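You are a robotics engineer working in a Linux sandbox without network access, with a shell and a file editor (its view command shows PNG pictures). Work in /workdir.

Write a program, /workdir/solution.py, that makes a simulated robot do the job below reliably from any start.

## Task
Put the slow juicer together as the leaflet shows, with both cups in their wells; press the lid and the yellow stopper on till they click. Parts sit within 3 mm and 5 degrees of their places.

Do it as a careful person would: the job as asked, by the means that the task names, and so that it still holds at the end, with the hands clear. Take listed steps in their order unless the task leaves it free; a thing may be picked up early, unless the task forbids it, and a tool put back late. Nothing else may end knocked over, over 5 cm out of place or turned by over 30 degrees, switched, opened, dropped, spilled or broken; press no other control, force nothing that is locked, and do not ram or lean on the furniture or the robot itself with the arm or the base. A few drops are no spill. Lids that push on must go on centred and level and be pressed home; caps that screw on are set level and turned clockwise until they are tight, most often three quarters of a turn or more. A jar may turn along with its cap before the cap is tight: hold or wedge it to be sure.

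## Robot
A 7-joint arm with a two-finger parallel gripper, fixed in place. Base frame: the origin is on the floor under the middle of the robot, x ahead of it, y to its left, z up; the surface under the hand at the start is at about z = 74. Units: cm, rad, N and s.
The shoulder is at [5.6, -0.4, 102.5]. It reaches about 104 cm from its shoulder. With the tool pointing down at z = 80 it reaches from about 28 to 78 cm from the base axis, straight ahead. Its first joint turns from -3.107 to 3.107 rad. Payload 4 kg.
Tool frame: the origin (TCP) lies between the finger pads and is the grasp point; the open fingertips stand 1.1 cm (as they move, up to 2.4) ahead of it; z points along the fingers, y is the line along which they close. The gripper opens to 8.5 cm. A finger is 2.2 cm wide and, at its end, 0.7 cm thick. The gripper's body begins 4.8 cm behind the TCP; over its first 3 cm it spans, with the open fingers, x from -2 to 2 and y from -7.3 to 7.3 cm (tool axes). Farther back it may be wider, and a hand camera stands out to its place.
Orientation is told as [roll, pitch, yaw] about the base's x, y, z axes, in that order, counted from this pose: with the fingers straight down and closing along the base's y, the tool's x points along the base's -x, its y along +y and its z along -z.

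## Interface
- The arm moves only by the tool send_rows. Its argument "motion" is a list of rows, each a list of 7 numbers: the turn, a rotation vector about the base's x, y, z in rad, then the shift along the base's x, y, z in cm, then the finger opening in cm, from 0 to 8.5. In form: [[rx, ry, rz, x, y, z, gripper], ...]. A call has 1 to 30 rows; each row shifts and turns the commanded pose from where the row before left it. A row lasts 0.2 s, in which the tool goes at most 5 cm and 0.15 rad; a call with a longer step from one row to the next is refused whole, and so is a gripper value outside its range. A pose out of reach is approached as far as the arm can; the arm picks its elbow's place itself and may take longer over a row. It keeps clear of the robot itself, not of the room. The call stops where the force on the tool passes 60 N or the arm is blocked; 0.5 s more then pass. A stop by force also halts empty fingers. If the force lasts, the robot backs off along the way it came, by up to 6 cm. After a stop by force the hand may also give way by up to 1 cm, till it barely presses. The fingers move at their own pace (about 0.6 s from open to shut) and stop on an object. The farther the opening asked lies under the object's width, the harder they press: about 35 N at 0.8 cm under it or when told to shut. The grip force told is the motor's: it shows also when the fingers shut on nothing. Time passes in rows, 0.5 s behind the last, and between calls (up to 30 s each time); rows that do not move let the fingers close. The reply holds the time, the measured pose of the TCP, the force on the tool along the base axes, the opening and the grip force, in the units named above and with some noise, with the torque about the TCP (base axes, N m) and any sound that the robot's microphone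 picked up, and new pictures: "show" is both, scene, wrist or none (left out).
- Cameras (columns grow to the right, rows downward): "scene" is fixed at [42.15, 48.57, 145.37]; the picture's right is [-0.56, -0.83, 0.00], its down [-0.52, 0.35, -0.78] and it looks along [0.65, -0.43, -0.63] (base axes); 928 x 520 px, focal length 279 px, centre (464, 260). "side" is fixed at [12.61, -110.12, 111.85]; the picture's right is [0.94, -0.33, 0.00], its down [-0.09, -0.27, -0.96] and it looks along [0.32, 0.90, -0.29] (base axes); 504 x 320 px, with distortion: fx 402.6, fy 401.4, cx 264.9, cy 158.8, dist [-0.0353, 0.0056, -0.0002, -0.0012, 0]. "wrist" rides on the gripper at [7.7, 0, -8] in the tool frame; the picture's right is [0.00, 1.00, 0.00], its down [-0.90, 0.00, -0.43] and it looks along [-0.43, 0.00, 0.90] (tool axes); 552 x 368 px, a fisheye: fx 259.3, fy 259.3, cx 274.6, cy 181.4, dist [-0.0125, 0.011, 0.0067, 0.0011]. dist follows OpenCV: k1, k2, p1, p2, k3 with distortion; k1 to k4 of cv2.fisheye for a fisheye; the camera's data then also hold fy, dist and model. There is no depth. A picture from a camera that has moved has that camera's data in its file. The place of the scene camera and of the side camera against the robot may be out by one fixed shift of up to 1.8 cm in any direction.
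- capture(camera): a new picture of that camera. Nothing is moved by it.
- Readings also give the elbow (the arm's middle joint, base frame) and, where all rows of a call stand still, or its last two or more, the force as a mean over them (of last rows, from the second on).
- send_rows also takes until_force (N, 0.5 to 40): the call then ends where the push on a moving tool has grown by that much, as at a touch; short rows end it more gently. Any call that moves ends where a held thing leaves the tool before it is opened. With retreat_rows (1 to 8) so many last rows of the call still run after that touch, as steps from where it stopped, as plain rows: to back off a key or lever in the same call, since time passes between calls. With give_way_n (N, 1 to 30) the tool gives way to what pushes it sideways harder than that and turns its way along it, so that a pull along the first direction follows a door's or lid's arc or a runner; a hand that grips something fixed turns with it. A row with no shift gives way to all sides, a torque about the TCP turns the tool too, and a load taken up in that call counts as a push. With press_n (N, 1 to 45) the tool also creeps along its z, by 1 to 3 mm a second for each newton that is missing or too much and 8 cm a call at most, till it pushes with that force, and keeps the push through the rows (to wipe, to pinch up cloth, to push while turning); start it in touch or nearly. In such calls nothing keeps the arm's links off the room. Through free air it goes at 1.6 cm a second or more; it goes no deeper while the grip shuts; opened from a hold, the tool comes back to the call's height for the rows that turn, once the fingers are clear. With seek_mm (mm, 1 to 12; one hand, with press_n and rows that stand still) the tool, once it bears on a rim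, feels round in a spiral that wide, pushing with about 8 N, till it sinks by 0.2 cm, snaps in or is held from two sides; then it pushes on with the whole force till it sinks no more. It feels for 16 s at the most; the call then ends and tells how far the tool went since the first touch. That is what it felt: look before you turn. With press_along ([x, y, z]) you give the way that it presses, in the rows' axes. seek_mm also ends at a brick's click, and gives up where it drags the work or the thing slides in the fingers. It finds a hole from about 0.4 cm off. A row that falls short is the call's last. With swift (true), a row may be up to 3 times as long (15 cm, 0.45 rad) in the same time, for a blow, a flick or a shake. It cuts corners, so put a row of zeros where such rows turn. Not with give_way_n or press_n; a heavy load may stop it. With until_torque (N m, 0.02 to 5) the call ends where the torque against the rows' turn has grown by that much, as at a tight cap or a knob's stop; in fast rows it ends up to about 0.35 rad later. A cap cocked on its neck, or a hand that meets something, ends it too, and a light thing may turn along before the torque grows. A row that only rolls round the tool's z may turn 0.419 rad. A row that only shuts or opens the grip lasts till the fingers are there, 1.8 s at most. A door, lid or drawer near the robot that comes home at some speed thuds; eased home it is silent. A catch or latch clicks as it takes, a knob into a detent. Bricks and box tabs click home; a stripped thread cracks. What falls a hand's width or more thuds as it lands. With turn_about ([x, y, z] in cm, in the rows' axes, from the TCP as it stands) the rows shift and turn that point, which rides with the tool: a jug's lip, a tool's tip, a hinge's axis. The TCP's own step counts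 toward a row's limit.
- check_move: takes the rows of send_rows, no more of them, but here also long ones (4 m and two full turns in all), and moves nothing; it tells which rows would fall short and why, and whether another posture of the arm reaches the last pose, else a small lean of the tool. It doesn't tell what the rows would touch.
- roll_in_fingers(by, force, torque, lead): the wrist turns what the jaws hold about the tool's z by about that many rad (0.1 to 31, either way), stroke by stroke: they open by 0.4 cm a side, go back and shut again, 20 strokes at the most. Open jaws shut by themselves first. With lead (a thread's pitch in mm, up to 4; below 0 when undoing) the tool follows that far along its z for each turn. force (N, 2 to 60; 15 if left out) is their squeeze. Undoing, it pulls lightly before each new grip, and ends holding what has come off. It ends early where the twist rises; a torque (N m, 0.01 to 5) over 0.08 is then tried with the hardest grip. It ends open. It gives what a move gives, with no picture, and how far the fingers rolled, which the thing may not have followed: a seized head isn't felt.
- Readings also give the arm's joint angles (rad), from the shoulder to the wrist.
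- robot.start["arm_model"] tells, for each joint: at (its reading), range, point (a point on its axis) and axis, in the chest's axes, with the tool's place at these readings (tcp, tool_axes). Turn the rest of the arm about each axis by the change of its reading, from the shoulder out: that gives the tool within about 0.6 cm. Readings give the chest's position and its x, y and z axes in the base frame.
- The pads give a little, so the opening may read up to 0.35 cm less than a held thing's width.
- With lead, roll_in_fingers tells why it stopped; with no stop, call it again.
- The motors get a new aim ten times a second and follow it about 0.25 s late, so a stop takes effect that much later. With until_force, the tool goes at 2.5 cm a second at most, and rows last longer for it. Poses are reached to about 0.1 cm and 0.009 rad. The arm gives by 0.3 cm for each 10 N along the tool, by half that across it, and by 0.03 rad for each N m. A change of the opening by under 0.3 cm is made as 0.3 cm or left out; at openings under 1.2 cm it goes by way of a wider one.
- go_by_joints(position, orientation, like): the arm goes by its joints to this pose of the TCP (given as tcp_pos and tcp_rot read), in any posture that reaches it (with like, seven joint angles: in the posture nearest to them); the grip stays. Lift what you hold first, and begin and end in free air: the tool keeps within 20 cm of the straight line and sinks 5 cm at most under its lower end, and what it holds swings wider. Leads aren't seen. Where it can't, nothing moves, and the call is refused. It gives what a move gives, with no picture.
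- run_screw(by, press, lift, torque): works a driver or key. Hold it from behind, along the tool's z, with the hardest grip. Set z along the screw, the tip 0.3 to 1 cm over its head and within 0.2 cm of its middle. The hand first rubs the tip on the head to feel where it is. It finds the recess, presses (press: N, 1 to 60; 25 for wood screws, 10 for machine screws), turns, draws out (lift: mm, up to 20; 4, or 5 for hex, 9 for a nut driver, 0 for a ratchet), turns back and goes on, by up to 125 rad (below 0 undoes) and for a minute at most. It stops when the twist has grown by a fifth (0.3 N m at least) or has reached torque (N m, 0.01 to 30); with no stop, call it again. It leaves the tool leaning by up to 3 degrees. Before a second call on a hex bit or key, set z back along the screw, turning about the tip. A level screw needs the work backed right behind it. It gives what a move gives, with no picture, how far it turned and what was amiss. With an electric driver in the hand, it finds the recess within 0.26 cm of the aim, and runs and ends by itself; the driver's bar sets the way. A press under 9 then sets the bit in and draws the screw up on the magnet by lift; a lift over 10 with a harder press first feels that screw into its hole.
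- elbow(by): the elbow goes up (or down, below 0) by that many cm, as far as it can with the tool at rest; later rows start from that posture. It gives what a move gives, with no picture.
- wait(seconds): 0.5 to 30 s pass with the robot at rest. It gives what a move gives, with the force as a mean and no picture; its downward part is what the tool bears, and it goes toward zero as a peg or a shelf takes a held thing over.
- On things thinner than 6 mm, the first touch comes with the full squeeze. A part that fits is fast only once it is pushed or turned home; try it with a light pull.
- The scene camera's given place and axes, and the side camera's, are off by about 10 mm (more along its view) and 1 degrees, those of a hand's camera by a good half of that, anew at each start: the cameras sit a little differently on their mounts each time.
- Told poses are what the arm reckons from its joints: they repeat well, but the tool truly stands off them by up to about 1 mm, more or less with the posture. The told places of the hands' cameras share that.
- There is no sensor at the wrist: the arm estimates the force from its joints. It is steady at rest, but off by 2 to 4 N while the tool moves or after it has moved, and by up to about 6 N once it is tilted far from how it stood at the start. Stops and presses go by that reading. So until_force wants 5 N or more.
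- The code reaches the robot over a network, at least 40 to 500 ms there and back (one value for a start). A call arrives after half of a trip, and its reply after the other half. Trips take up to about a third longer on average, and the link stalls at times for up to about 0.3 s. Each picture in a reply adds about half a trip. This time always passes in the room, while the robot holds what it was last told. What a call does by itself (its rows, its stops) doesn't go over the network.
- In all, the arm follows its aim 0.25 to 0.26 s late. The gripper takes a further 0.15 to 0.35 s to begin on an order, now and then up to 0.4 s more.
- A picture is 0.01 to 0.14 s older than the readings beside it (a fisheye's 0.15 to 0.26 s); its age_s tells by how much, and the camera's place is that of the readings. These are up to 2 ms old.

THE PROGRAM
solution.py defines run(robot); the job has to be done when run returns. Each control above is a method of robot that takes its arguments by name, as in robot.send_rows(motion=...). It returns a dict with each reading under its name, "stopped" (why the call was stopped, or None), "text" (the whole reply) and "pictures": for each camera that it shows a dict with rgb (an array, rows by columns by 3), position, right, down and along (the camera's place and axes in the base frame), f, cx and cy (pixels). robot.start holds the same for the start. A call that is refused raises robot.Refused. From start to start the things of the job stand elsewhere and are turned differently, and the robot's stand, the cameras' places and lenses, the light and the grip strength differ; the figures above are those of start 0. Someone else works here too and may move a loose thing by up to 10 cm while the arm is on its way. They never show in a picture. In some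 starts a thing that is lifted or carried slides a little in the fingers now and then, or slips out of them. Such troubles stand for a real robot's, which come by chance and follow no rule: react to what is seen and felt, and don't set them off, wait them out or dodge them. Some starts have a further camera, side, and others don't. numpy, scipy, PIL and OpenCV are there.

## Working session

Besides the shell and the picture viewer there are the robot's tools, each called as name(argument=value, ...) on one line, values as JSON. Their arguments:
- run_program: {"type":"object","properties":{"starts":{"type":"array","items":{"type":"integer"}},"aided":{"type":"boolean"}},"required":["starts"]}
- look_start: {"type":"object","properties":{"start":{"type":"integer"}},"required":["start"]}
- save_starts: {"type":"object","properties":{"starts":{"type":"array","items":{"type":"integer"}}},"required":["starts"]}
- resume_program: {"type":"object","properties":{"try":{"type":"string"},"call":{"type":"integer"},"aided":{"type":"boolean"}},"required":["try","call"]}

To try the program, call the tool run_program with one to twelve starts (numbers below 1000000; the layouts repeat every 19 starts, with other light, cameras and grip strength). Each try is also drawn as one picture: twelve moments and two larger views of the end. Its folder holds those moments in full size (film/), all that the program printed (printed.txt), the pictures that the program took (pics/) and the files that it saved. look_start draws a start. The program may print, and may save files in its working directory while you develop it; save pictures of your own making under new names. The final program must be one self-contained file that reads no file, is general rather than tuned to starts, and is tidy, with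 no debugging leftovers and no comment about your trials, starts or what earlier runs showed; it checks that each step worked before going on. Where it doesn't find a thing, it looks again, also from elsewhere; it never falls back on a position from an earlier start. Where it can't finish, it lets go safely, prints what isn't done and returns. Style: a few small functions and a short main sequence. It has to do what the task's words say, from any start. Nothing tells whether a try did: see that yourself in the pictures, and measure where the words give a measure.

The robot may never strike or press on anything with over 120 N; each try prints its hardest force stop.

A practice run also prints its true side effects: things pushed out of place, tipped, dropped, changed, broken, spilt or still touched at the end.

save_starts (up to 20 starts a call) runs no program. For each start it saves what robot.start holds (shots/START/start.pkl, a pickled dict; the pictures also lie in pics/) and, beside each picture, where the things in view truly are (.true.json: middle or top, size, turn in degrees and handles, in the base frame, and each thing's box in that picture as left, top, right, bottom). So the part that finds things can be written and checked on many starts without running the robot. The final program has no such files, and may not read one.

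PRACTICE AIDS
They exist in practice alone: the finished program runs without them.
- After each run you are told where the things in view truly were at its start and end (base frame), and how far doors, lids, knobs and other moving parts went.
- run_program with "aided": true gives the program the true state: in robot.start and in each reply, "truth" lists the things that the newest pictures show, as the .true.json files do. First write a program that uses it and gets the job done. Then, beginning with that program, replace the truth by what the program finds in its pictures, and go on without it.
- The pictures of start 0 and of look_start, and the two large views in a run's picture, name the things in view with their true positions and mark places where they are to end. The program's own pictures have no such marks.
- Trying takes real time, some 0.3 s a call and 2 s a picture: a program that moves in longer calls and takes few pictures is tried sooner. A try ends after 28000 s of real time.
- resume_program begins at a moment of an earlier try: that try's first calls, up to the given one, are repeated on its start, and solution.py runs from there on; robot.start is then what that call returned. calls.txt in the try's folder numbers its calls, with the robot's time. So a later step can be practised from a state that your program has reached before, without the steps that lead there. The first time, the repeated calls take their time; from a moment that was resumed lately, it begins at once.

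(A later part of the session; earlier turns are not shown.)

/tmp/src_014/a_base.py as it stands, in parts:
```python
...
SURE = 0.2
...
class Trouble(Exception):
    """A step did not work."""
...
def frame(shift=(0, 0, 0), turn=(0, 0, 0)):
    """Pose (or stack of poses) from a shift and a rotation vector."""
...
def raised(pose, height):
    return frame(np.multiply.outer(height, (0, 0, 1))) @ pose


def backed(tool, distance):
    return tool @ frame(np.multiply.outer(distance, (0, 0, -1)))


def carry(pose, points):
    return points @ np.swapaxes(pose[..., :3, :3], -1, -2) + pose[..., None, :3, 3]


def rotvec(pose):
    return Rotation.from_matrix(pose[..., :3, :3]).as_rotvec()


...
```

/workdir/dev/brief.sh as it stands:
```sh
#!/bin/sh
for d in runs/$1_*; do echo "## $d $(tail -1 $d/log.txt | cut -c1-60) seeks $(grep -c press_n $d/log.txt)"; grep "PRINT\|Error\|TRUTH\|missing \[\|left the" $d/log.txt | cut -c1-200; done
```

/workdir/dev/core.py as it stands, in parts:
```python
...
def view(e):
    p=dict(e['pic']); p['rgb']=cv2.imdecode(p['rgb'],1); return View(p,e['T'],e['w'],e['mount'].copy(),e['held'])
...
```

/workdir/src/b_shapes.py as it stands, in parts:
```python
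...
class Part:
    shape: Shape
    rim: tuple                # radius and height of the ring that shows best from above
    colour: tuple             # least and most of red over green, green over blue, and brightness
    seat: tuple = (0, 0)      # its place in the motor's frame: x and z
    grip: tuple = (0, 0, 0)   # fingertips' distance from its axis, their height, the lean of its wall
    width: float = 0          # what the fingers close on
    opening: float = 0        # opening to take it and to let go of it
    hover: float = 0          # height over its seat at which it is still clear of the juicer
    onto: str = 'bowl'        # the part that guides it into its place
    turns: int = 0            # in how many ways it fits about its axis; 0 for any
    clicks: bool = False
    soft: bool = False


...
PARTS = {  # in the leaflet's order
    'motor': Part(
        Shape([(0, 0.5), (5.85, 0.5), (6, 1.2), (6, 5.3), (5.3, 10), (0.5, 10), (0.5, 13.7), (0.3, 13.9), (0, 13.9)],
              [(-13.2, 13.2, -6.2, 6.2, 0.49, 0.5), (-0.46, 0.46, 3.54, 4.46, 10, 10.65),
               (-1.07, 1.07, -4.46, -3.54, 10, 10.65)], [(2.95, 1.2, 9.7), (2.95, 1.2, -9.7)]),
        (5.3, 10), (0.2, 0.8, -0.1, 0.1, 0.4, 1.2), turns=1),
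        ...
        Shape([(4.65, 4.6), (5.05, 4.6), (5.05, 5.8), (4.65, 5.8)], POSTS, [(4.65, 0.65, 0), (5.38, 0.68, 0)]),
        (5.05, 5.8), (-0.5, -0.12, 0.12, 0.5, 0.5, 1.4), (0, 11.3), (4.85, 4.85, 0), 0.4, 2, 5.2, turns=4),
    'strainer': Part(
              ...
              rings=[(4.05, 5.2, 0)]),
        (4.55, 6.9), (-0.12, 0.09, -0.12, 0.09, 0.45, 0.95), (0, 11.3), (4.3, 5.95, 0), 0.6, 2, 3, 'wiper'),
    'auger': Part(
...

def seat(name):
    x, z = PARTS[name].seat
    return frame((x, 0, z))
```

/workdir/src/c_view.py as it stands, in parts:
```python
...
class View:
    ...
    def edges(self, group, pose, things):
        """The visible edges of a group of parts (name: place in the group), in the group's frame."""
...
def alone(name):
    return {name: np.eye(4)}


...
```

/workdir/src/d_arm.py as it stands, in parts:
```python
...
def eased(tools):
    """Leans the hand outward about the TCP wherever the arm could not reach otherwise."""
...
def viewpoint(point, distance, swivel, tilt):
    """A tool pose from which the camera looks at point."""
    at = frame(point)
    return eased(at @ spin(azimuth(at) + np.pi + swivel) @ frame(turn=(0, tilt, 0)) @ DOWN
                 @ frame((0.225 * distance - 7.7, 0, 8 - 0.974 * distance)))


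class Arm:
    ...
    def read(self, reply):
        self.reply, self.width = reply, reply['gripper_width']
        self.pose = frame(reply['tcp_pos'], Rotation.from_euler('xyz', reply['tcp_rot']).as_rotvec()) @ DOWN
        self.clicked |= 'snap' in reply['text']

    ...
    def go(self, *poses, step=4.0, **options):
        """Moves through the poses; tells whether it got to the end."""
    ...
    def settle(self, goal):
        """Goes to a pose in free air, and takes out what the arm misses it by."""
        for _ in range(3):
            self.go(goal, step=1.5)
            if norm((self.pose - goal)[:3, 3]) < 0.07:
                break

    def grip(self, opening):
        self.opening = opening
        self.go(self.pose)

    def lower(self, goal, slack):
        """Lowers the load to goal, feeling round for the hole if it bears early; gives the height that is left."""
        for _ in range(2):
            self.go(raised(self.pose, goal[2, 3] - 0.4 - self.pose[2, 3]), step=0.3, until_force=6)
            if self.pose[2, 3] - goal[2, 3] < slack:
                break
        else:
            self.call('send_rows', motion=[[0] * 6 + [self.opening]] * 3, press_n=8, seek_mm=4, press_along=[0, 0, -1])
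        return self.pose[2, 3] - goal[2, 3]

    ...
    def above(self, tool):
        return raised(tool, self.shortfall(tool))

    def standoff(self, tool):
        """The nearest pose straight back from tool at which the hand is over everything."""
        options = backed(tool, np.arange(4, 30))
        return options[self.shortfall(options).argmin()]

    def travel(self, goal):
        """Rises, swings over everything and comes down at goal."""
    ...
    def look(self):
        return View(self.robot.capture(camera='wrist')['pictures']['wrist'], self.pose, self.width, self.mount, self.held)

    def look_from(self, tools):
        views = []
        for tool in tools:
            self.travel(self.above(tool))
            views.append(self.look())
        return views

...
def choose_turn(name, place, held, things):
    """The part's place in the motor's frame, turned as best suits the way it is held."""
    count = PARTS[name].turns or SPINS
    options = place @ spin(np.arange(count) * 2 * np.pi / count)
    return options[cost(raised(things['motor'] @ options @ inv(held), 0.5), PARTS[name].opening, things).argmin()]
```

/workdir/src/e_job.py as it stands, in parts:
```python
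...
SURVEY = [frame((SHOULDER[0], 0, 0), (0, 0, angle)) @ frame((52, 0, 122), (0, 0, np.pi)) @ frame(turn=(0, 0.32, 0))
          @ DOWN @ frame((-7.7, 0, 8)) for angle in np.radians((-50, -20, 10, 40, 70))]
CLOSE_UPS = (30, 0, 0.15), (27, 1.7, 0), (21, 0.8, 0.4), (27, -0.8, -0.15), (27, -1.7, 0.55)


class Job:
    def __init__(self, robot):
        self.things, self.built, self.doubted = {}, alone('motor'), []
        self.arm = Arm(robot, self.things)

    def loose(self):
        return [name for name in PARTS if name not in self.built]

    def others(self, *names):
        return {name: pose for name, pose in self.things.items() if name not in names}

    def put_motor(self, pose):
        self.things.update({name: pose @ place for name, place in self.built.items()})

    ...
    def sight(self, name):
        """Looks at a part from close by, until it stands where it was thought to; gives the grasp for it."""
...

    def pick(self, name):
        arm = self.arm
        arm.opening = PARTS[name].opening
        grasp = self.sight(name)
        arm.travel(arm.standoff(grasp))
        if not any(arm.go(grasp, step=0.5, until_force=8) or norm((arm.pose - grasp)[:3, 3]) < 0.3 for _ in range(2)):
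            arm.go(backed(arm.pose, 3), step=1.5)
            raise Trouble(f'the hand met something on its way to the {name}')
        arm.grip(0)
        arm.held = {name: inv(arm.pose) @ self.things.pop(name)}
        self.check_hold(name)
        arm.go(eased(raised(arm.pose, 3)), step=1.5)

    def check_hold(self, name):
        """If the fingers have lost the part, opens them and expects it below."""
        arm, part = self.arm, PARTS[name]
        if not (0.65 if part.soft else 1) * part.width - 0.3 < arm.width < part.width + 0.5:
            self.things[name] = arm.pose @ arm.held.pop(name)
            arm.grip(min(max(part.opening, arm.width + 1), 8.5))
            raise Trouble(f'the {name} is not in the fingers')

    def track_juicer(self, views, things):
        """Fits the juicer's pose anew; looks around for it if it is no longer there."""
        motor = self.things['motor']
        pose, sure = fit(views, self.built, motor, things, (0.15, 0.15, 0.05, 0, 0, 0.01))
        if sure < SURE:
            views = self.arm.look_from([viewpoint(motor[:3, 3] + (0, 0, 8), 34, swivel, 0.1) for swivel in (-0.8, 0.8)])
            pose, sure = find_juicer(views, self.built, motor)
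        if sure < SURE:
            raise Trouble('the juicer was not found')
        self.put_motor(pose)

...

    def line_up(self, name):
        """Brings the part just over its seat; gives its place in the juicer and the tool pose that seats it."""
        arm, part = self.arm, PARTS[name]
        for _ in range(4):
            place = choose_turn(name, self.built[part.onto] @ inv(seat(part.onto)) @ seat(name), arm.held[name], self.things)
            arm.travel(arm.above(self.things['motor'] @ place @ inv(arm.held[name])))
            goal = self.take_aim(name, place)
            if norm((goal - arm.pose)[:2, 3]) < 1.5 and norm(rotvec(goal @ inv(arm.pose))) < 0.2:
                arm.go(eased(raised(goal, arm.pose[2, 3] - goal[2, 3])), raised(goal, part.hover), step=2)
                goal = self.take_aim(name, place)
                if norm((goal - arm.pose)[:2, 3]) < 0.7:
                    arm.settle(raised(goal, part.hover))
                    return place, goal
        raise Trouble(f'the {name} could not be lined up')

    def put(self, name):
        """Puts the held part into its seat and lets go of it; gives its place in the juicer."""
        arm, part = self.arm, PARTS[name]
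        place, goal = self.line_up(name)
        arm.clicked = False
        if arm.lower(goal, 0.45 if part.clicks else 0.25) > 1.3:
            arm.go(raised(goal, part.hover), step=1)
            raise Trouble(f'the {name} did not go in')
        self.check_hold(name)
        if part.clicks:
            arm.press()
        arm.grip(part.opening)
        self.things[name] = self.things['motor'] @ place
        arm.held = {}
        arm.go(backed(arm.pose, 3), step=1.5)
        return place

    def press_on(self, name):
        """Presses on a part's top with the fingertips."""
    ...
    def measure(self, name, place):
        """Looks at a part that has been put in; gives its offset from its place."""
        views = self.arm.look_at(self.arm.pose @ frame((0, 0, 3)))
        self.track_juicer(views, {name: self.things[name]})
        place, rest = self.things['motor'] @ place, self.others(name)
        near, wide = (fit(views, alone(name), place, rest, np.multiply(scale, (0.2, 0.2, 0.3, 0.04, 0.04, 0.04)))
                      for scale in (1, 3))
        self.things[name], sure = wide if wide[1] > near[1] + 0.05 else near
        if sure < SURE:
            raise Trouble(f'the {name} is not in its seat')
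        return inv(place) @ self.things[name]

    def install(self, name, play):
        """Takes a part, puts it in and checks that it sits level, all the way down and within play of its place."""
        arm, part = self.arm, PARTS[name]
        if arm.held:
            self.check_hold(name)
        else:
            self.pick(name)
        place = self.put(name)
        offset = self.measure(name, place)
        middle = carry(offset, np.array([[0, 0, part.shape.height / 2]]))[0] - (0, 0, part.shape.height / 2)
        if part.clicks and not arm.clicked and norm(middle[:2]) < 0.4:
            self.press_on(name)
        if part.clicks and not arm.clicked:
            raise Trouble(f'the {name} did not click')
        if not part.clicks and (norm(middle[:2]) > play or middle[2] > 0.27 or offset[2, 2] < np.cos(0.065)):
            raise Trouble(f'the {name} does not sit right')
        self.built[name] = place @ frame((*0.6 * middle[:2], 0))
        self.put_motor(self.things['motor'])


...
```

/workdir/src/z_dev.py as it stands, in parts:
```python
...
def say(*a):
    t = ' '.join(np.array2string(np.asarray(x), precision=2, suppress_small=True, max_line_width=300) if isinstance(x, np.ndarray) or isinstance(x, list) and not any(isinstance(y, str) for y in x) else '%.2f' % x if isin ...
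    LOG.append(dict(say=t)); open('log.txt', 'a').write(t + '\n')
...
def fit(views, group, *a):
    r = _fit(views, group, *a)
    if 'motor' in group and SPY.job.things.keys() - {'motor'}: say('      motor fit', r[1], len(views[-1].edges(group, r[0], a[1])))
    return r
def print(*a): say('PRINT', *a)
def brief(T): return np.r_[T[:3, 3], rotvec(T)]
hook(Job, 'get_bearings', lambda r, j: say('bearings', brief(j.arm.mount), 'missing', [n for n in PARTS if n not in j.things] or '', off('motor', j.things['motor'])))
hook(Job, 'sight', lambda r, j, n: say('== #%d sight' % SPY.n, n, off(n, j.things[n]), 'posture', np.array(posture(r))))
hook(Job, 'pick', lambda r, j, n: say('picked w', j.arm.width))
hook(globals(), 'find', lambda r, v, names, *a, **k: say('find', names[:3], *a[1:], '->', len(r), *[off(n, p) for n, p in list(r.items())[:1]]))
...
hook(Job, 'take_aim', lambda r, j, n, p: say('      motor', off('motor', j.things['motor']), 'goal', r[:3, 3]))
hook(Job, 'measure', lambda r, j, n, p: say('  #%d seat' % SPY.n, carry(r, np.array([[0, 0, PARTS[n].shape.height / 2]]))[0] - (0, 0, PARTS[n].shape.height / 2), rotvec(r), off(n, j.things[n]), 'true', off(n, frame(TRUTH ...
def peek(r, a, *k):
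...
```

```bash
cd /workdir; cat > dev/ed.py <<'E'
def sub(p,*pairs):
    s=open(p).read()
    for a,b in pairs:
        assert a in s,a
        s=s.replace(a,b)
    open(p,'w').write(s)
def between(p,a,b,new):
    s=open(p).read(); i=s.index(a); j=s.index(b,i) if b else len(s); open(p,'w').write(s[:i]+new+s[j:])
E
python - <<'E'
exec(open('dev/ed.py').read())
sub('src/b_shapes.py',("    clicks: bool = False\n","    play: float = 0.3         # how far beside its place it may seem to sit\n    clicks: bool = False\n"),
 ("0.6, 2, 3, 'wiper'),","0.6, 2, 3, play=0.18),"),("5.2, turns=4)","5.2, turns=4, play=0.4)"),
 ("}\n\n\ndef seat","}\nFLOATING = 'wiper', 'strainer'\n\n\ndef seat"))
sub('src/d_arm.py',("    def lower(self","""    def stir(self, centre):
        \"\"\"Circles in towards centre, which nudges a loose ring round the load until the two are concentric.\"\"\"
        self.go(centre, step=0.5, until_force=8)
        if abs(self.pose[2, 3] - centre[2, 3]) < 0.3:
            spiral = np.linspace(0.65, 0.3, 29) * np.exp(0.63j * np.arange(29))
            self.go(*frame(np.c_[spiral.real, spiral.imag, np.zeros(29)]) @ centre)
            self.settle(centre)

    def lower(self"""),
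 ("        for _ in range(2):\n            self.go(raised(self.pose, goal[2, 3] - 0.4 - self.pose[2, 3]), step=0.3, until_force=6)","        for _ in range(2):\n            self.go(raised(goal, -0.4), step=0.3, until_force=6)"))
between('src/e_job.py','    def pick','    def check_hold','''    def pick(self, name, leeway):
        arm = self.arm
        arm.opening = PARTS[name].opening
        grasp = self.sight(name)
        arm.travel(arm.standoff(grasp))
        arrived = any(arm.go(grasp, step=0.5, until_force=8) or norm((arm.pose - grasp)[:3, 3]) < 0.3 for _ in range(2))
        sure = fit([arm.look()], alone(name), self.things[name], self.others(name), (0.15, 0.15, 0.15, 0, 0, 0.02))[1]
        if not arrived or sure < 0.15 / leeway:
            arm.go(backed(arm.pose, 3), step=1.5)
            raise Trouble(f'the {name} is not between the fingers')
        arm.grip(0)
        self.homes.setdefault(name, self.things[name])
        arm.held = {name: inv(arm.pose) @ self.things.pop(name)}
        self.check_hold(name)
        arm.go(eased(raised(arm.pose, 3)), step=1.5)
        self.check_hold(name)

''')
sub('src/e_job.py',("self.things, self.built, self.doubted = {}, alone('motor'), []","""self.things = {}              # where each part is thought to be
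        self.built = alone('motor')   # the parts that are in, with their places in the motor's frame
        self.homes = {}               # where each part was first taken from
        self.doubted = []             # sightings that a closer look did not bear out"""),
 ("""        motor = self.things['motor']
        pose, sure = fit(views, self.built, motor, things,""","""        motor = self.things['motor']
        firm = {name: place for name, place in self.built.items() if name not in FLOATING}
        pose, sure = fit(views, firm, motor, {**self.others(*firm), **things},"""),
 ("place = choose_turn(name, self.built[part.onto] @ inv(seat(part.onto)) @ seat(name), arm.held[name], self.things)","place = choose_turn(name, self.place_for(name), arm.held[name], self.things)"),
 ("    def line_up(self","""    def place_for(self, name):
        \"\"\"The part's place in the motor's frame, between the drawn one and that on the part which guides it.\"\"\"
        guide = PARTS[name].onto
        return frame(0.6 * (self.built[guide] - seat(guide))[:3, 3]) @ seat(name)

    def line_up(self"""),
 ("        arm.clicked = False\n","        arm.clicked = False\n        if name == 'strainer':\n            arm.stir(raised(goal, 1))\n"))
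between('src/e_job.py','    def install',None,'''    def install(self, name, leeway):
        """Takes a part, puts it in and checks that it sits level, centred and all the way down."""
        arm, part = self.arm, PARTS[name]
        if arm.held:
            self.check_hold(name)
        else:
            self.pick(name, leeway)
        place = self.put(name)
        shift, tilt = self.measure(name, place)
        if part.clicks:
            if not arm.clicked and norm(shift[:2]) < 0.4 and tilt < 0.2:
                self.press_on(name)
            if not arm.clicked:
                raise Trouble(f'the {name} did not click')
        elif max(norm(shift[:2]) / part.play, shift[2] / 0.33, tilt / 0.06) > leeway:
            raise Trouble(f'the {name} does not sit right')
        self.built[name] = place @ frame((*shift[:2], 0))
        self.put_motor(self.things['motor'])

    def inspect(self):
        """Looks round the finished juicer for every part that shows from outside."""
        centre = self.things['motor'][:3, 3] + (0, 0, 12)
        views = self.arm.look_from([viewpoint(centre, 36, swivel, -0.1) for swivel in (-1.5, 0, 1.5)])
        self.track_juicer(views, {})
        for name in ('pulp cup', 'juice cup', 'stopper', 'lid', 'hopper', 'pusher'):
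            pose, rest = self.things[name], self.others(name)
            shown = sum(len(view.edges(alone(name), pose, rest)) for view in views) > 30
            if shown and fit(views, alone(name), pose, rest, (0.15, 0.15, 0.15, 0, 0, 0))[1] < SURE / 2:
                del self.built[name]

    def withdraw(self):
        """Sets down what the hand still holds where it was taken from, and goes clear of everything."""
        arm = self.arm
        for name, held in arm.held.items():
            self.check_hold(name)
            tool = self.homes[name] @ inv(held)
            arm.travel(arm.above(tool))
            arm.go(raised(tool, -0.3), step=0.5, until_force=8)
            arm.grip(PARTS[name].opening)
            arm.held = {}
            arm.go(backed(arm.pose, 3), step=1.5)
        arm.travel(SURVEY[2])


def attempt(step, ways):
    """Does a step with each of these sets of arguments, until it works; tells whether it did."""
    for arguments in ways:
        try:
            step(*arguments)
            return True
        except Trouble as trouble:
            print(f'Trouble: {trouble}.')
    return False


def run(robot):
    job = Job(robot)
    if attempt(job.get_bearings, [()] * 4):
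        if all(attempt(job.install, [(name, leeway) for leeway in LEEWAYS]) for name in job.loose()):
            attempt(job.inspect, [()] * 2)
    attempt(job.withdraw, [()] * 3)
    print(f'Not in place: {", ".join(job.loose())}.' if job.loose() else 'The juicer is put together.')
''')
sub('src/e_job.py',("gives its offset from its place.","gives how far its middle is off its place, and its tilt."),
 ("        return inv(place) @ self.things[name]\n","""        offset, middle = inv(place) @ self.things[name], np.array([[0, 0, PARTS[name].shape.height / 2]])
        return (carry(offset, middle) - middle)[0], norm(rotvec(offset)[:2])
"""),("(27, -1.7, 0.55)\n","(27, -1.7, 0.55)\nLEEWAYS = 1, 1, 1.2, 1.4, 1.6, 1.6, 1.6\n"))
sub('src/z_dev.py',("carry(r, np.array([[0, 0, PARTS[n].shape.height / 2]]))[0] - (0, 0, PARTS[n].shape.height / 2), rotvec(r),","r[0], np.array([r[1], 0, 0]),"),
 ("lambda r, j, n: say('picked w'","lambda r, j, n, l: say('picked w'"),
 ("def print(*a)","""    
def print(*a)"""),
 ("    return r\ndef print" if 0 else "say('      motor fit', r[1], len(views[-1].edges(group, r[0], a[1])))","say('      motor fit', r[1], len(views[-1].edges(group, r[0], a[1])))\n    elif a[2][:3] == (0.15, 0.15, 0.15) if isinstance(a[2], tuple) else 0: say('      sure', *group, r[1])"))
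E
./build.sh; export OMP_NUM_THREADS=1; sed -i 's/F.check=.check .+name; arm.look_at(q)/&\n    F.check="end"; arm.look_from([viewpoint(things["motor"][:3,3]+(0,0,12),36,s,-.1) for s in (-1.5,0,1.5)]); arm.travel(SURVEY[2])/' dev/dry.py; python dev/dry.py 0 > /tmp/o0 2>&1 & python dev/dry.py 1 > /tmp/o1 2>&1; wait; cat /tmp/o0 /tmp/o1 | cut -c1-100
```

```text
19 986 [35.28  0.5   0.    0.01] [69.65  1.93  2.25  0.87] (np.float32(1.7), 'auger', 'carry lid')
21 894 [40.45  0.54  0.    0.15] [71.98  1.93  2.1   0.88] (np.float32(1.7), 'auger', 'carry lid')
23 892 [34.87  0.43  0.    0.04] [69.31  1.77  2.35  0.87] (np.float32(1.7), 'auger', 'carry lid')
25 944 [35.12  0.6   0.    0.  ] [69.64  1.93  2.25  0.87] (np.float32(1.7), 'auger', 'carry lid')
27 898 [40.82  0.52  0.    0.15] [71.95  1.92  2.07  0.93] (np.float32(1.7), 'auger', 'carry lid')
29 886 [35.84  0.49  0.    0.03] [68.52  1.8   2.33  0.88] (np.float32(1.7), 'auger', 'carry lid')
31 914 [44.8   0.57  0.    0.15] [71.95  1.89  2.04  0.92] (np.float32(1.7), 'auger', 'carry lid')
33 895 [36.76  0.5   0.    0.05] [71.1   1.92  2.18  0.91] (np.float32(1.7), 'auger', 'carry lid')
35 922 [35.47  0.58  0.    0.01] [69.91  1.84  2.3   0.87] (np.float32(1.7), 'auger', 'carry lid')
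37 893 [35.17  0.51  0.    0.03] [68.44  1.77  2.36  0.87] (np.float32(1.7), 'auger', 'carry lid')
20 906 [36.28  0.52  0.    0.03] [70.89  1.92  2.19  0.9 ] (np.float32(1.7), 'auger', 'carry lid')
22 893 [35.34  0.49  0.    0.01] [70.75  1.9   2.26  0.9 ] (np.float32(1.7), 'auger', 'carry lid')
24 972 [32.68  0.45  0.   -0.09] [71.31  1.71  2.42  0.91] (np.float32(1.7), 'auger', 'carry lid')
26 923 [35.72  0.45  0.    0.03] [67.14  1.77  2.36  0.84] (np.float32(1.7), 'auger', 'carry lid')
28 923 [33.62  0.47  0.    0.02] [71.46  1.92  2.19  0.91] (np.float32(1.7), 'auger', 'carry lid')
30 900 [36.14  0.53  0.    0.04] [66.95  1.79  2.34  0.84] (np.float32(1.7), 'auger', 'carry lid')
32 913 [34.69  0.48  0.    0.03] [70.4   1.8   2.33  0.9 ] (np.float32(1.7), 'auger', 'carry lid')
34 910 [37.79  0.52  0.    0.08] [71.4   1.93  2.16  0.89] (np.float32(1.7), 'auger', 'carry lid')
36 918 [40.87  0.49  0.    0.15] [71.95  1.93  2.08  0.9 ] (np.float32(1.7), 'auger', 'carry lid')
```

run_program(starts=[56,57,58,59,60,61,62,63,64,65,66,67], aided=true)

```text
start 56: the program ran to its end; ended at 531 s after 294 calls; force stops 0; side effects: none; picture: runs/016_start56/film.png
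truly, at the start (base frame, cm): juicer motor middle [40.5, 25.4, 80.9], turned 51.0 degrees; juice cup middle [62.4, -8.3, 78.4], turned -51.0 degrees; pulp cup middle [2.8, 51.6, 78.0], turned -152.0 degrees; juicer bowl middle [29.3, 55.9, 77.4], turned -40.0 degrees; seal ring middle [56.6, 12.1, 74.9], turned -51.0 degrees; wiper frame middle [28.2, 39.9, 77.3], turned -40.0 degrees; strainer middle [68.3, 20.7, 77.8], turned 98.0 degrees; auger middle [62.3, 5.2, 78.1], turned -51.0 degrees; hopper middle [18.4, 50.0, 76.2], turned -40.0 degrees; pusher middle [55.1, 0.6, 78.5], turned -51.0 degrees; juicer lid middle [75.6, 6.3, 78.3], turned -51.0 degrees; spout stopper middle [50.0, 6.8, 75.4], turned -51.0 degrees; blue draining tray middle [65.2, 6.3, 74.6], turned -51.0 degrees; teal draining tray middle [25.3, 47.5, 74.6], turned -40.0 degrees; juicer leaflet middle [68.9, 46.8, 87.3], turned -48.0 degrees
truly, at the end (base frame, cm): juicer motor middle [40.5, 25.4, 80.9], turned 51.0 degrees; juice cup middle [46.5, 32.9, 78.8], turned 2.0 degrees; pulp cup middle [34.4, 17.9, 78.8], turned 142.0 degrees; juicer bowl middle [40.6, 25.6, 87.0], turned 51.0 degrees; seal ring middle [40.5, 25.4, 85.8], turned -10.0 degrees; wiper frame middle [40.5, 25.4, 88.2], turned -37.0 degrees; strainer middle [40.5, 25.4, 88.7], turned 118.0 degrees; auger middle [40.5, 25.4, 89.0], turned -40.0 degrees; hopper middle [40.5, 25.4, 97.3], turned -121.0 degrees; pusher middle [40.4, 25.4, 97.0], turned -14.0 degrees; juicer lid middle [40.5, 25.4, 93.0], turned -21.0 degrees; spout stopper middle [45.5, 31.5, 87.6], turned -1.0 degrees; blue draining tray middle [65.2, 6.3, 74.6], turned -51.0 degrees

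start 57: the program ran to its end; ended at 588 s after 305 calls; force stops 0; side effects: none; picture: runs/016_start57/film.png
truly, at the start (base frame, cm): juicer motor middle [49.9, -23.8, 80.9], turned 45.0 degrees; juice cup middle [31.7, -64.7, 78.4], turned -87.0 degrees; pulp cup middle [40.6, 26.9, 78.0], turned -128.0 degrees; juicer bowl middle [53.8, 8.6, 77.4], turned -90.0 degrees; seal ring middle [39.3, -44.9, 74.9], turned -87.0 degrees; wiper frame middle [40.8, -0.7, 77.3], turned -90.0 degrees; strainer middle [51.3, -45.4, 77.8], turned 69.0 degrees; auger middle [39.7, -53.8, 78.1], turned -87.0 degrees; hopper middle [42.3, 13.3, 76.2], turned -90.0 degrees; pusher middle [31.2, -53.2, 78.5], turned -87.0 degrees; juicer lid middle [51.0, -60.8, 78.3], turned -87.0 degrees; spout stopper middle [30.8, -45.2, 75.4], turned -87.0 degrees
truly, at the end (base frame, cm): juicer motor middle [49.9, -23.8, 80.9], turned 45.0 degrees; juice cup middle [56.7, -16.9, 78.8], turned -6.0 degrees; pulp cup middle [43.1, -30.7, 78.8], turned -158.0 degrees; juicer bowl middle [50.1, -23.7, 87.0], turned 45.0 degrees; seal ring middle [50.0, -23.8, 85.8], turned -73.0 degrees; wiper frame middle [50.2, -23.8, 88.2], turned -137.0 degrees; strainer middle [50.1, -23.8, 88.7], turned 84.0 degrees; auger middle [50.0, -23.8, 89.0], turned -12.0 degrees; hopper middle [50.0, -23.9, 97.3], turned 151.0 degrees; pusher middle [50.0, -23.9, 97.0], turned -49.0 degrees; juicer lid middle [50.0, -23.8, 93.0], turned -64.0 degrees; spout stopper middle [55.6, -18.3, 87.6], turned 7.0 degrees; teal draining tray middle [44.8, 6.3, 74.6], turned -90.0 degrees

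start 58: the program ran to its end; ended at 548 s after 293 calls; force stops 0; side effects: none; picture: runs/016_start58/film.png
truly, at the start (base frame, cm): juicer motor middle [46.7, 34.3, 80.9], turned 63.0 degrees; juice cup middle [66.5, -4.2, 78.4], turned -43.0 degrees; pulp cup middle [0.5, 62.8, 78.0], turned -175.0 degrees; juicer bowl middle [27.1, 61.2, 77.4], turned -41.0 degrees; seal ring middle [58.0, 15.4, 74.9], turned -43.0 degrees; wiper frame middle [24.1, 41.6, 77.3], turned -125.0 degrees; strainer middle [67.0, 24.4, 77.8], turned 75.0 degrees; auger middle [64.6, 9.2, 78.1], turned -43.0 degrees; hopper middle [16.0, 55.6, 76.2], turned -41.0 degrees; pusher middle [58.1, 3.7, 78.5], turned -43.0 degrees; juicer lid middle [77.6, 12.2, 78.3], turned -43.0 degrees; spout stopper middle [52.2, 9.2, 75.4], turned -43.0 degrees
truly, at the end (base frame, cm): juicer motor middle [46.7, 34.3, 80.9], turned 63.0 degrees; juice cup middle [51.1, 42.9, 78.8], turned 5.0 degrees; pulp cup middle [42.3, 25.7, 78.8], turned 119.0 degrees; juicer bowl middle [46.9, 34.4, 87.0], turned 63.0 degrees; seal ring middle [46.8, 34.3, 85.8], turned -33.0 degrees; wiper frame middle [46.8, 34.3, 88.2], turned -115.0 degrees; strainer middle [46.8, 34.3, 88.7], turned 87.0 degrees; auger middle [46.7, 34.2, 89.0], turned -10.0 degrees; hopper middle [46.8, 34.3, 97.3], turned -14.0 degrees; pusher middle [46.7, 34.2, 97.0], turned -9.0 degrees; juicer lid middle [46.8, 34.3, 93.0], turned -9.0 degrees; spout stopper middle [50.3, 41.3, 87.6], turned -68.0 degrees; blue draining tray middle [67.4, 10.7, 74.6], turned -43.0 degrees

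start 59: the program ran to its end; ended at 607 s after 299 calls; force stops 0; side effects: none; picture: runs/016_start59/film.png
truly, at the start (base frame, cm): juicer motor middle [58.4, 24.7, 80.9], turned -130.0 degrees; juice cup middle [74.5, -13.2, 78.4], turned -44.0 degrees; pulp cup middle [9.8, 48.2, 78.0], turned 117.0 degrees; juicer bowl middle [39.0, 51.2, 77.4], turned -45.0 degrees; seal ring middle [66.5, 6.5, 74.9], turned -44.0 degrees; wiper frame middle [35.7, 32.5, 77.3], turned 85.0 degrees; strainer middle [75.2, 13.9, 77.8], turned 141.0 degrees; auger middle [72.9, 0.2, 78.1], turned -44.0 degrees; hopper middle [27.6, 46.4, 76.2], turned -45.0 degrees; pusher middle [66.2, -5.2, 78.5], turned -44.0 degrees; juicer lid middle [86.0, 2.8, 78.3], turned -44.0 degrees; spout stopper middle [60.5, 0.4, 75.4], turned -44.0 degrees; teal draining tray middle [34.3, 43.2, 74.6], turned -45.0 degrees
truly, at the end (base frame, cm): juicer motor middle [58.4, 24.7, 80.9], turned -130.0 degrees; juice cup middle [52.1, 17.4, 78.8], turned -13.0 degrees; pulp cup middle [64.6, 32.1, 78.8], turned 60.0 degrees; juicer bowl middle [58.2, 24.5, 87.0], turned -131.0 degrees; seal ring middle [58.4, 24.7, 85.8], turned -13.0 degrees; wiper frame middle [58.5, 24.7, 88.2], turned 52.0 degrees; strainer middle [58.5, 24.6, 88.7], turned 152.0 degrees; auger middle [58.4, 24.7, 89.0], turned -18.0 degrees; hopper middle [58.4, 24.6, 97.3], turned -151.0 degrees; pusher middle [58.4, 24.7, 97.0], turned -9.0 degrees; juicer lid middle [58.4, 24.7, 93.0], turned -18.0 degrees; spout stopper middle [53.2, 18.7, 87.6], turned -9.0 degrees; blue draining tray middle [75.7, 1.7, 74.6], turned -44.0 degrees

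start 60: the program ran to its end; ended at 629 s after 333 calls; force stops 0; side effects: none; picture: runs/016_start60/film.png
truly, at the start (base frame, cm): juicer motor middle [51.3, 18.8, 80.9], turned -113.0 degrees; juice cup middle [71.7, -16.7, 78.4], turned -46.0 degrees; pulp cup middle [14.0, 39.4, 78.4], turned -45.0 degrees; juicer bowl middle [33.5, 49.0, 77.4], turned -45.0 degrees; seal ring middle [64.3, 3.3, 74.9], turned -46.0 degrees; wiper frame middle [31.6, 31.5, 77.3], turned -59.0 degrees; strainer middle [71.0, 10.1, 77.8], turned 140.0 degrees; auger middle [70.6, -3.2, 78.1], turned -46.0 degrees; hopper middle [22.1, 44.1, 76.2], turned -45.0 degrees; pusher middle [63.7, -8.4, 78.5], turned -46.0 degrees; juicer lid middle [83.7, -1.0, 78.3], turned -46.0 degrees; spout stopper middle [58.2, -2.6, 75.4], turned -46.0 degrees
truly, at the end (base frame, cm): juicer motor middle [51.3, 18.8, 80.9], turned -113.0 degrees; juice cup middle [47.5, 9.8, 78.8], turned -1.0 degrees; pulp cup middle [55.0, 27.7, 78.8], turned -91.0 degrees; juicer bowl middle [51.2, 18.6, 87.0], turned -113.0 degrees; seal ring middle [51.3, 18.8, 85.8], turned -106.0 degrees; wiper frame middle [51.3, 18.7, 88.2], turned -111.0 degrees; strainer middle [51.4, 18.7, 88.7], turned 159.0 degrees; auger middle [51.3, 18.8, 89.0], turned -73.0 degrees; hopper middle [51.2, 18.8, 97.3], turned -31.0 degrees; pusher middle [51.2, 18.8, 97.0], turned -15.0 degrees; juicer lid middle [51.3, 18.8, 93.0], turned -26.0 degrees; spout stopper middle [48.3, 11.5, 87.6], turned 4.0 degrees; blue draining tray middle [73.4, -1.9, 74.6], turned -46.0 degrees

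start 61: the program ran to its end; ended at 604 s after 292 calls; force stops 0; side effects: none; picture: runs/016_start61/film.png
truly, at the start (base frame, cm): juicer motor middle [42.4, -23.0, 80.9], turned -175.0 degrees; juice cup middle [33.1, -60.5, 78.4], turned -92.0 degrees; pulp cup middle [45.3, 29.1, 78.0], turned -119.0 degrees; juicer bowl middle [53.8, 8.6, 77.4], turned -90.0 degrees; seal ring middle [42.3, -41.4, 74.9], turned -92.0 degrees; wiper frame middle [40.8, -0.7, 77.3], turned -90.0 degrees; strainer middle [54.9, -45.6, 77.8], turned 81.0 degrees; auger middle [42.0, -50.3, 78.1], turned -92.0 degrees; hopper middle [42.3, 13.3, 76.2], turned -90.0 degrees; pusher middle [33.5, -49.0, 78.5], turned -92.0 degrees; juicer lid middle [52.7, -58.2, 78.3], turned -92.0 degrees; spout stopper middle [33.8, -41.0, 75.4], turned -92.0 degrees; teal draining tray middle [44.8, 6.3, 74.6], turned -90.0 degrees; juicer leaflet middle [75.9, -20.4, 87.3], turned -85.0 degrees
truly, at the end (base frame, cm): juicer motor middle [42.4, -23.0, 80.9], turned -175.0 degrees; juice cup middle [32.7, -23.9, 78.8], turned -57.0 degrees; pulp cup middle [52.0, -22.1, 78.8], turned -180.0 degrees; juicer bowl middle [42.1, -23.1, 87.0], turned -175.0 degrees; seal ring middle [42.4, -23.1, 85.8], turned -76.0 degrees; wiper frame middle [42.3, -23.0, 88.2], turned -81.0 degrees; strainer middle [42.3, -23.1, 88.7], turned 100.0 degrees; auger middle [42.4, -23.0, 89.0], turned -74.0 degrees; hopper middle [42.3, -23.1, 97.3], turned 163.0 degrees; pusher middle [42.3, -23.1, 97.0], turned -65.0 degrees; juicer lid middle [42.3, -23.1, 93.0], turned -72.0 degrees; spout stopper middle [34.5, -23.8, 87.6], turned -48.0 degrees; teal draining tray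 middle [44.8, 6.3, 74.6], turned -90.0 degrees

start 62: the program ran to its end; ended at 674 s after 328 calls; force stops 0; side effects: none; picture: runs/016_start62/film.png
truly, at the start (base frame, cm): juicer motor middle [35.9, -24.5, 80.9], turned 19.0 degrees; juice cup middle [30.5, -68.2, 78.4], turned -89.0 degrees; pulp cup middle [35.2, 23.6, 78.0], turned -3.0 degrees; juicer bowl middle [50.6, 8.9, 77.4], turned -87.0 degrees; seal ring middle [38.8, -48.6, 74.9], turned -89.0 degrees; wiper frame middle [36.4, -1.5, 77.3], turned -15.0 degrees; strainer middle [50.8, -48.6, 77.8], turned 23.0 degrees; auger middle [38.9, -57.6, 78.1], turned -89.0 degrees; hopper middle [33.7, 13.1, 76.2], turned 81.0 degrees; pusher middle [30.4, -56.7, 78.5], turned -89.0 degrees; juicer lid middle [50.0, -65.0, 78.3], turned -89.0 degrees; spout stopper middle [30.3, -48.7, 75.4], turned -89.0 degrees
truly, at the end (base frame, cm): juicer motor middle [37.7, -32.6, 80.9], turned 17.0 degrees; juice cup middle [46.9, -29.6, 78.8], turned -35.0 degrees; pulp cup middle [28.4, -35.5, 78.8], turned -61.0 degrees; juicer bowl middle [37.9, -32.5, 87.0], turned 17.0 degrees; seal ring middle [37.7, -32.6, 85.8], turned -87.0 degrees; wiper frame middle [37.7, -32.7, 88.2], turned -72.0 degrees; strainer middle [37.8, -32.7, 88.7], turned 35.0 degrees; auger middle [37.7, -32.6, 89.0], turned -102.0 degrees; hopper middle [37.6, -32.6, 97.3], turned -52.0 degrees; pusher middle [37.7, -32.6, 97.0], turned -65.0 degrees; juicer lid middle [37.7, -32.6, 93.0], turned -80.0 degrees; spout stopper middle [45.3, -30.3, 87.6], turned -34.0 degrees; teal draining tray middle [41.7, 6.1, 74.6], turned -87.0 degrees; blue shorts middle [76.1, 22.8, 77.3], its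 own corners (two of the hem, then the upper outer ends) [[77.1, 27.4, 74.1], [64.2, 26.5, 74.1], [64.3, 16.1, 74.6], [79.1, 13.5, 74.2]], the middle of its top edge [68.5, 20.8, 74.1], 18% lying open

start 63: the program ran to its end; ended at 557 s after 303 calls; force stops 0; side effects: none; picture: runs/016_start63/film.png
truly, at the start (base frame, cm): juicer motor middle [48.1, 26.9, 80.9], turned 80.0 degrees; juice cup middle [70.1, -14.1, 78.4], turned -41.0 degrees; pulp cup middle [0.0, 52.0, 78.0], turned -36.0 degrees; juicer bowl middle [28.4, 54.7, 77.4], turned -45.0 degrees; seal ring middle [60.9, 5.1, 74.9], turned -41.0 degrees; wiper frame middle [22.5, 35.9, 77.3], turned 26.0 degrees; strainer middle [71.4, 12.5, 77.8], turned -41.0 degrees; auger middle [67.7, -0.8, 78.1], turned -41.0 degrees; hopper middle [17.0, 49.9, 76.2], turned -45.0 degrees; pusher middle [61.4, -6.6, 78.5], turned -41.0 degrees; juicer lid middle [81.7, 2.5, 78.3], turned -35.0 degrees; spout stopper middle [55.4, -1.3, 75.4], turned -41.0 degrees; teal draining tray middle [23.7, 46.7, 74.6], turned -45.0 degrees
truly, at the end (base frame, cm): juicer motor middle [48.1, 26.9, 80.9], turned 80.0 degrees; juice cup middle [49.7, 36.5, 78.8], turned 18.0 degrees; pulp cup middle [46.3, 17.4, 78.8], turned -90.0 degrees; juicer bowl middle [48.1, 27.1, 87.0], turned 80.0 degrees; seal ring middle [48.0, 27.0, 85.8], turned -142.0 degrees; wiper frame middle [48.1, 27.1, 88.2], turned -6.0 degrees; strainer middle [48.1, 27.0, 88.7], turned -29.0 degrees; auger middle [48.0, 26.9, 89.0], turned -6.0 degrees; hopper middle [48.0, 27.0, 97.3], turned -25.0 degrees; pusher middle [48.1, 26.9, 97.0], turned 1.0 degrees; juicer lid middle [48.1, 26.9, 93.0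], turned 0.0 degrees; spout stopper middle [49.4, 34.7, 87.6], turned -50.0 degrees; blue draining tray middle [70.5, 0.8, 74.6], turned -41.0 degrees

start 64: the program ran to its end; ended at 621 s after 326 calls; force stops 0; side effects: none; picture: runs/016_start64/film.png
truly, at the start (base frame, cm): juicer motor middle [46.8, -13.5, 80.9], turned 3.0 degrees; juice cup middle [31.9, -47.1, 78.4], turned -93.0 degrees; pulp cup middle [32.6, 44.4, 78.0], turned 128.0 degrees; juicer bowl middle [53.8, 23.6, 77.4], turned -90.0 degrees; seal ring middle [41.3, -28.0, 74.9], turned -93.0 degrees; wiper frame middle [40.8, 14.3, 77.3], turned -90.0 degrees; strainer middle [50.6, -29.7, 77.8], turned -175.0 degrees; auger middle [40.9, -37.0, 78.1], turned -93.0 degrees; hopper middle [36.5, 27.6, 76.2], turned -30.0 degrees; pusher middle [32.4, -35.6, 78.5], turned -93.0 degrees; juicer lid middle [51.5, -45.0, 78.3], turned -93.0 degrees; spout stopper middle [32.8, -27.6, 75.4], turned -93.0 degrees
truly, at the end (base frame, cm): juicer motor middle [46.8, -13.5, 80.9], turned 3.0 degrees; juice cup middle [56.4, -13.0, 78.8], turned -39.0 degrees; pulp cup middle [37.1, -13.9, 78.8], turned 39.0 degrees; juicer bowl middle [47.0, -13.5, 87.0], turned 3.0 degrees; seal ring middle [46.8, -13.5, 85.8], turned -74.0 degrees; wiper frame middle [46.8, -13.4, 88.2], turned -87.0 degrees; strainer middle [46.8, -13.4, 88.7], turned -156.0 degrees; auger middle [46.8, -13.5, 89.0], turned -116.0 degrees; hopper middle [46.7, -13.6, 97.3], turned -143.0 degrees; pusher middle [46.8, -13.5, 97.0], turned -60.0 degrees; juicer lid middle [46.8, -13.5, 93.0], turned -67.0 degrees; spout stopper middle [54.7, -13.1, 87.6], turned -134.0 degrees; teal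 draining tray middle [44.8, 21.3, 74.6], turned -90.0 degrees; juicer leaflet middle [76.7, -8.4, 87.3], turned -87.0 degrees

start 65: the program ran to its end; ended at 595 s after 305 calls; force stops 0; side effects: none; picture: runs/016_start65/film.png
truly, at the start (base frame, cm): juicer motor middle [59.1, 25.1, 80.9], turned -141.0 degrees; juice cup middle [75.7, -14.5, 78.4], turned -54.0 degrees; pulp cup middle [21.9, 59.1, 78.0], turned -58.0 degrees; juicer bowl middle [39.0, 51.2, 77.4], turned -45.0 degrees; seal ring middle [71.0, 6.3, 74.9], turned -54.0 degrees; wiper frame middle [34.8, 34.2, 77.3], turned 58.0 degrees; strainer middle [82.8, 11.3, 77.8], turned -54.0 degrees; auger middle [76.3, -1.0, 78.1], turned -54.0 degrees; hopper middle [25.2, 44.5, 76.2], turned 89.0 degrees; pusher middle [68.9, -5.2, 78.5], turned -54.0 degrees; juicer lid middle [89.6, -0.5, 78.3], turned -54.0 degrees; spout stopper middle [64.1, 1.2, 75.4], turned -54.0 degrees; teal draining tray middle [34.3, 43.2, 74.6], turned -45.0 degrees
truly, at the end (base frame, cm): juicer motor middle [59.1, 25.1, 80.9], turned -141.0 degrees; juice cup middle [51.6, 19.0, 78.8], turned -15.0 degrees; pulp cup middle [66.6, 31.2, 78.8], turned -101.0 degrees; juicer bowl middle [58.9, 24.9, 87.0], turned -141.0 degrees; seal ring middle [59.1, 25.1, 85.8], turned -34.0 degrees; wiper frame middle [59.0, 25.1, 88.2], turned 41.0 degrees; strainer middle [59.0, 25.1, 88.7], turned -19.0 degrees; auger middle [59.1, 25.1, 89.0], turned -30.0 degrees; hopper middle [59.1, 25.1, 97.3], turned -14.0 degrees; pusher middle [59.1, 25.0, 97.0], turned -23.0 degrees; juicer lid middle [59.1, 25.1, 93.0], turned -30.0 degrees; spout stopper middle [53.0, 20.1, 87.6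], turned -31.0 degrees

start 66: the program ran to its end; ended at 561 s after 299 calls; force stops 0; side effects: none; picture: runs/016_start66/film.png
truly, at the start (base frame, cm): juicer motor middle [53.4, -24.0, 80.9], turned -96.0 degrees; juice cup middle [34.9, -67.6, 78.4], turned -82.0 degrees; pulp cup middle [33.8, 23.9, 78.0], turned 178.0 degrees; juicer bowl middle [53.8, 8.6, 77.4], turned -90.0 degrees; seal ring middle [40.5, -47.1, 74.9], turned -82.0 degrees; wiper frame middle [37.9, -0.2, 77.3], turned -63.0 degrees; strainer middle [55.6, -47.2, 77.8], turned 137.0 degrees; auger middle [41.8, -56.0, 78.1], turned -82.0 degrees; hopper middle [42.3, 13.3, 76.2], turned -90.0 degrees; pusher middle [33.2, -56.3, 78.5], turned -82.0 degrees; juicer lid middle [53.8, -61.8, 78.3], turned -82.0 degrees; spout stopper middle [32.1, -48.3, 75.4], turned -82.0 degrees; blue draining tray middle [44.9, -56.6, 74.6], turned -82.0 degrees
truly, at the end (base frame, cm): juicer motor middle [53.4, -24.0, 80.9], turned -96.0 degrees; juice cup middle [52.3, -33.6, 78.8], turned -80.0 degrees; pulp cup middle [54.4, -14.4, 78.8], turned 81.0 degrees; juicer bowl middle [53.3, -24.2, 87.0], turned -96.0 degrees; seal ring middle [53.3, -24.1, 85.8], turned -22.0 degrees; wiper frame middle [53.4, -24.0, 88.2], turned -92.0 degrees; strainer middle [53.4, -24.0, 88.7], turned 132.0 degrees; auger middle [53.3, -24.0, 89.0], turned -51.0 degrees; hopper middle [53.3, -24.1, 97.3], turned 144.0 degrees; pusher middle [53.3, -24.1, 97.0], turned -42.0 degrees; juicer lid middle [53.3, -24.0, 93.0], turned -56.0 degrees; spout stopper middle [52.6, -31.9, 87.6], turned -141.0 degrees; teal draining tray middle [44.8, 6.3, 74.6], turned -90.0 degrees

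start 67: the program ran to its end; ended at 549 s after 297 calls; force stops 0; side effects: none; picture: runs/016_start67/film.png
truly, at the start (base frame, cm): juicer motor middle [40.4, 28.6, 80.9], turned -137.0 degrees; juice cup middle [58.0, -6.3, 78.4], turned -49.0 degrees; pulp cup middle [8.9, 65.4, 78.0], turned -57.0 degrees; juicer bowl middle [24.9, 58.3, 77.4], turned -45.0 degrees; seal ring middle [51.8, 14.1, 74.9], turned -49.0 degrees; wiper frame middle [22.3, 42.5, 77.3], turned -45.0 degrees; strainer middle [62.1, 20.0, 77.8], turned 117.0 degrees; auger middle [57.6, 7.2, 78.1], turned -49.0 degrees; hopper middle [13.4, 53.5, 76.2], turned -45.0 degrees; pusher middle [50.5, 2.4, 78.5], turned -49.0 degrees; juicer lid middle [70.8, 8.7, 78.3], turned -49.0 degrees; spout stopper middle [45.3, 8.5, 75.4], turned -49.0 degrees; teal draining tray middle [20.1, 50.3, 74.6], turned -45.0 degrees
truly, at the end (base frame, cm): juicer motor middle [40.4, 28.6, 80.9], turned -137.0 degrees; juice cup middle [33.3, 21.9, 78.8], turned -29.0 degrees; pulp cup middle [47.4, 35.2, 78.8], turned -107.0 degrees; juicer bowl middle [40.2, 28.5, 87.0], turned -137.0 degrees; seal ring middle [40.4, 28.6, 85.8], turned -82.0 degrees; wiper frame middle [40.4, 28.7, 88.2], turned -42.0 degrees; strainer middle [40.4, 28.7, 88.7], turned 138.0 degrees; auger middle [40.4, 28.7, 89.0], turned -22.0 degrees; hopper middle [40.5, 28.6, 97.3], turned -138.0 degrees; pusher middle [40.4, 28.7, 97.0], turned -13.0 degrees; juicer lid middle [40.4, 28.6, 93.0], turned -22.0 degrees; spout stopper middle [34.6, 23.2, 87.6], turned -89.0 degrees; blue draining tray middle [60.5, 8.4, 74.6], turned -49.0 degrees
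```

```bash
cd /workdir; dev/brief.sh 016 | grep -v "put together"; python dev/stats.py 016; grep -h "  sure" runs/016*/log.txt | awk '{v=$NF; $NF=""; if(!($0 in m)||v<m[$0])m[$0]=v} END{for(k in m) printf "%s%s; ", k, m[k]}'
```

```text
## runs/016_start56 end calls 294 t 531.10 real 1056.64 cpu 96.08 seeks 0
## runs/016_start57 end calls 305 t 587.70 real 1112.58 cpu 96.11 seeks 0
## runs/016_start58 end calls 293 t 547.70 real 1061.29 cpu 90.48 seeks 0
## runs/016_start59 end calls 299 t 607.20 real 1166.91 cpu 97.56 seeks 2
## runs/016_start60 end calls 332 t 628.80 real 1186.63 cpu 118.99 seeks 3
PRINT Trouble: the bowl is not between the fingers.
   #92 189s send_rows {} [44.7  41.81 83.44] F [ 0.8  1.1 -0.4] w 0.00 stopped in row 3: the held thing left the tool; the commanded pose is now the measured one
   TRUTH ('bowl', {'name': 'juicer bowl', 'centre': [39.7, 44.0, 77.4], 'size': [18.4, 11.8, 6.0], 'yaw': -46.0, 'tilt': 0, 'foot_top_z': [74.4, 80.5]})
PRINT Trouble: the bowl is not in the fingers.
## runs/016_start61 end calls 292 t 603.90 real 1080.29 cpu 107.70 seeks 0
## runs/016_start62 end calls 328 t 674.00 real 1200.26 cpu 117.32 seeks 0
PRINT Trouble: the motor is not where it was.
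## runs/016_start63 end calls 303 t 556.90 real 1056.78 cpu 93.62 seeks 1
## runs/016_start64 end calls 326 t 621.10 real 1167.98 cpu 102.38 seeks 2
PRINT Trouble: the auger does not sit right.
## runs/016_start65 end calls 305 t 595.30 real 1151.55 cpu 97.04 seeks 2
## runs/016_start66 end calls 299 t 560.60 real 1057.85 cpu 107.30 seeks 0
## runs/016_start67 end calls 297 t 549.00 real 988.52 cpu 100.29 seeks 1
pulp cup  seeks 0 sight z -0.06 hand z 0.02 xy 0.11 left [-0.05  0.04  0.11  0.11] seat xy [0.06 0.09] z [-0.13 -0.03  0.01] tilt 0.01 true xy [0.06 0.16]
juice cup seeks 2 sight z -0.00 hand z 0.12 xy 0.13 left [-0.02  0.09  0.34  0.47] seat xy [0.06 0.12] z [-0.07  0.    0.12] tilt 0.01 true xy [0.07 0.14]
bowl      seeks 3 sight z -0.07 hand z -0.13 xy 0.09 left [-0.28 -0.14 -0.06 -0.06] seat xy [0.08 0.14] z [-0.19 -0.08  0.01] tilt 0.01 true xy [0.08 0.21]
stopper   seeks 1 sight z -0.04 hand z 0.02 xy 0.15 left [-0.18  0.19  0.28  0.31] seat xy [0.09 0.17] z [0.   0.15 0.29] tilt 0.06 true xy [0.09 0.18]
seal      seeks 4 sight z -0.00 hand z -0.28 xy 0.14 left [-0.34 -0.17 -0.05 -0.03] seat xy [0.06 0.12] z [-0.06  0.01  0.11] tilt 0.03 true xy [0.1  0.14]
wiper     seeks 0 sight z -0.07 hand z -0.04 xy 0.08 left [-0.13 -0.04  0.02  0.04] seat xy [0.06 0.17] z [-0.18 -0.07  0.01] tilt 0.00 true xy [0.1  0.32]
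strainer  seeks 0 sight z -0.05 hand z -0.13 xy 0.11 left [-0.26 -0.15 -0.09 -0.07] seat xy [0.08 0.15] z [-0.21 -0.09 -0.03] tilt 0.01 true xy [0.1 0.2]
auger     seeks 1 sight z 0.03 hand z -0.07 xy 0.16 left [-0.33 -0.06  0.11  0.21] seat xy [0.11 0.49] z [-0.26  0.07  0.23] tilt 0.10 true xy [0.1  0.14]
lid       seeks 0 sight z -0.07 hand z -0.01 xy 0.09 left [-0.07  0.03  0.12  0.15] seat xy [0.05 0.09] z [-0.21 -0.11 -0.01] tilt 0.01 true xy [0.   0.14]
hopper    seeks 0 sight z -0.10 hand z -0.05 xy 0.13 left [-0.18 -0.08 -0.04 -0.02] seat xy [0.05 0.1 ] z [-0.11 -0.04  0.04] tilt 0.01 true xy [0.1  0.14]
pusher    seeks 0 sight z -0.06 hand z 0.00 xy 0.09 left [-0.2  -0.03  0.07  0.17] seat xy [0.04 0.1 ] z [-0.06  0.02  0.13] tilt 0.01 true xy [0.1  0.14]
sure lid 0.47; sure seal 0.36; sure stopper 0.35; sure auger 0.22; sure bowl 0.03; sure strainer 0.57; sure pusher 0.48; sure pulp cup 0.30; sure juice cup 0.37; sure hopper 0.34; sure wiper 0.52; 
```

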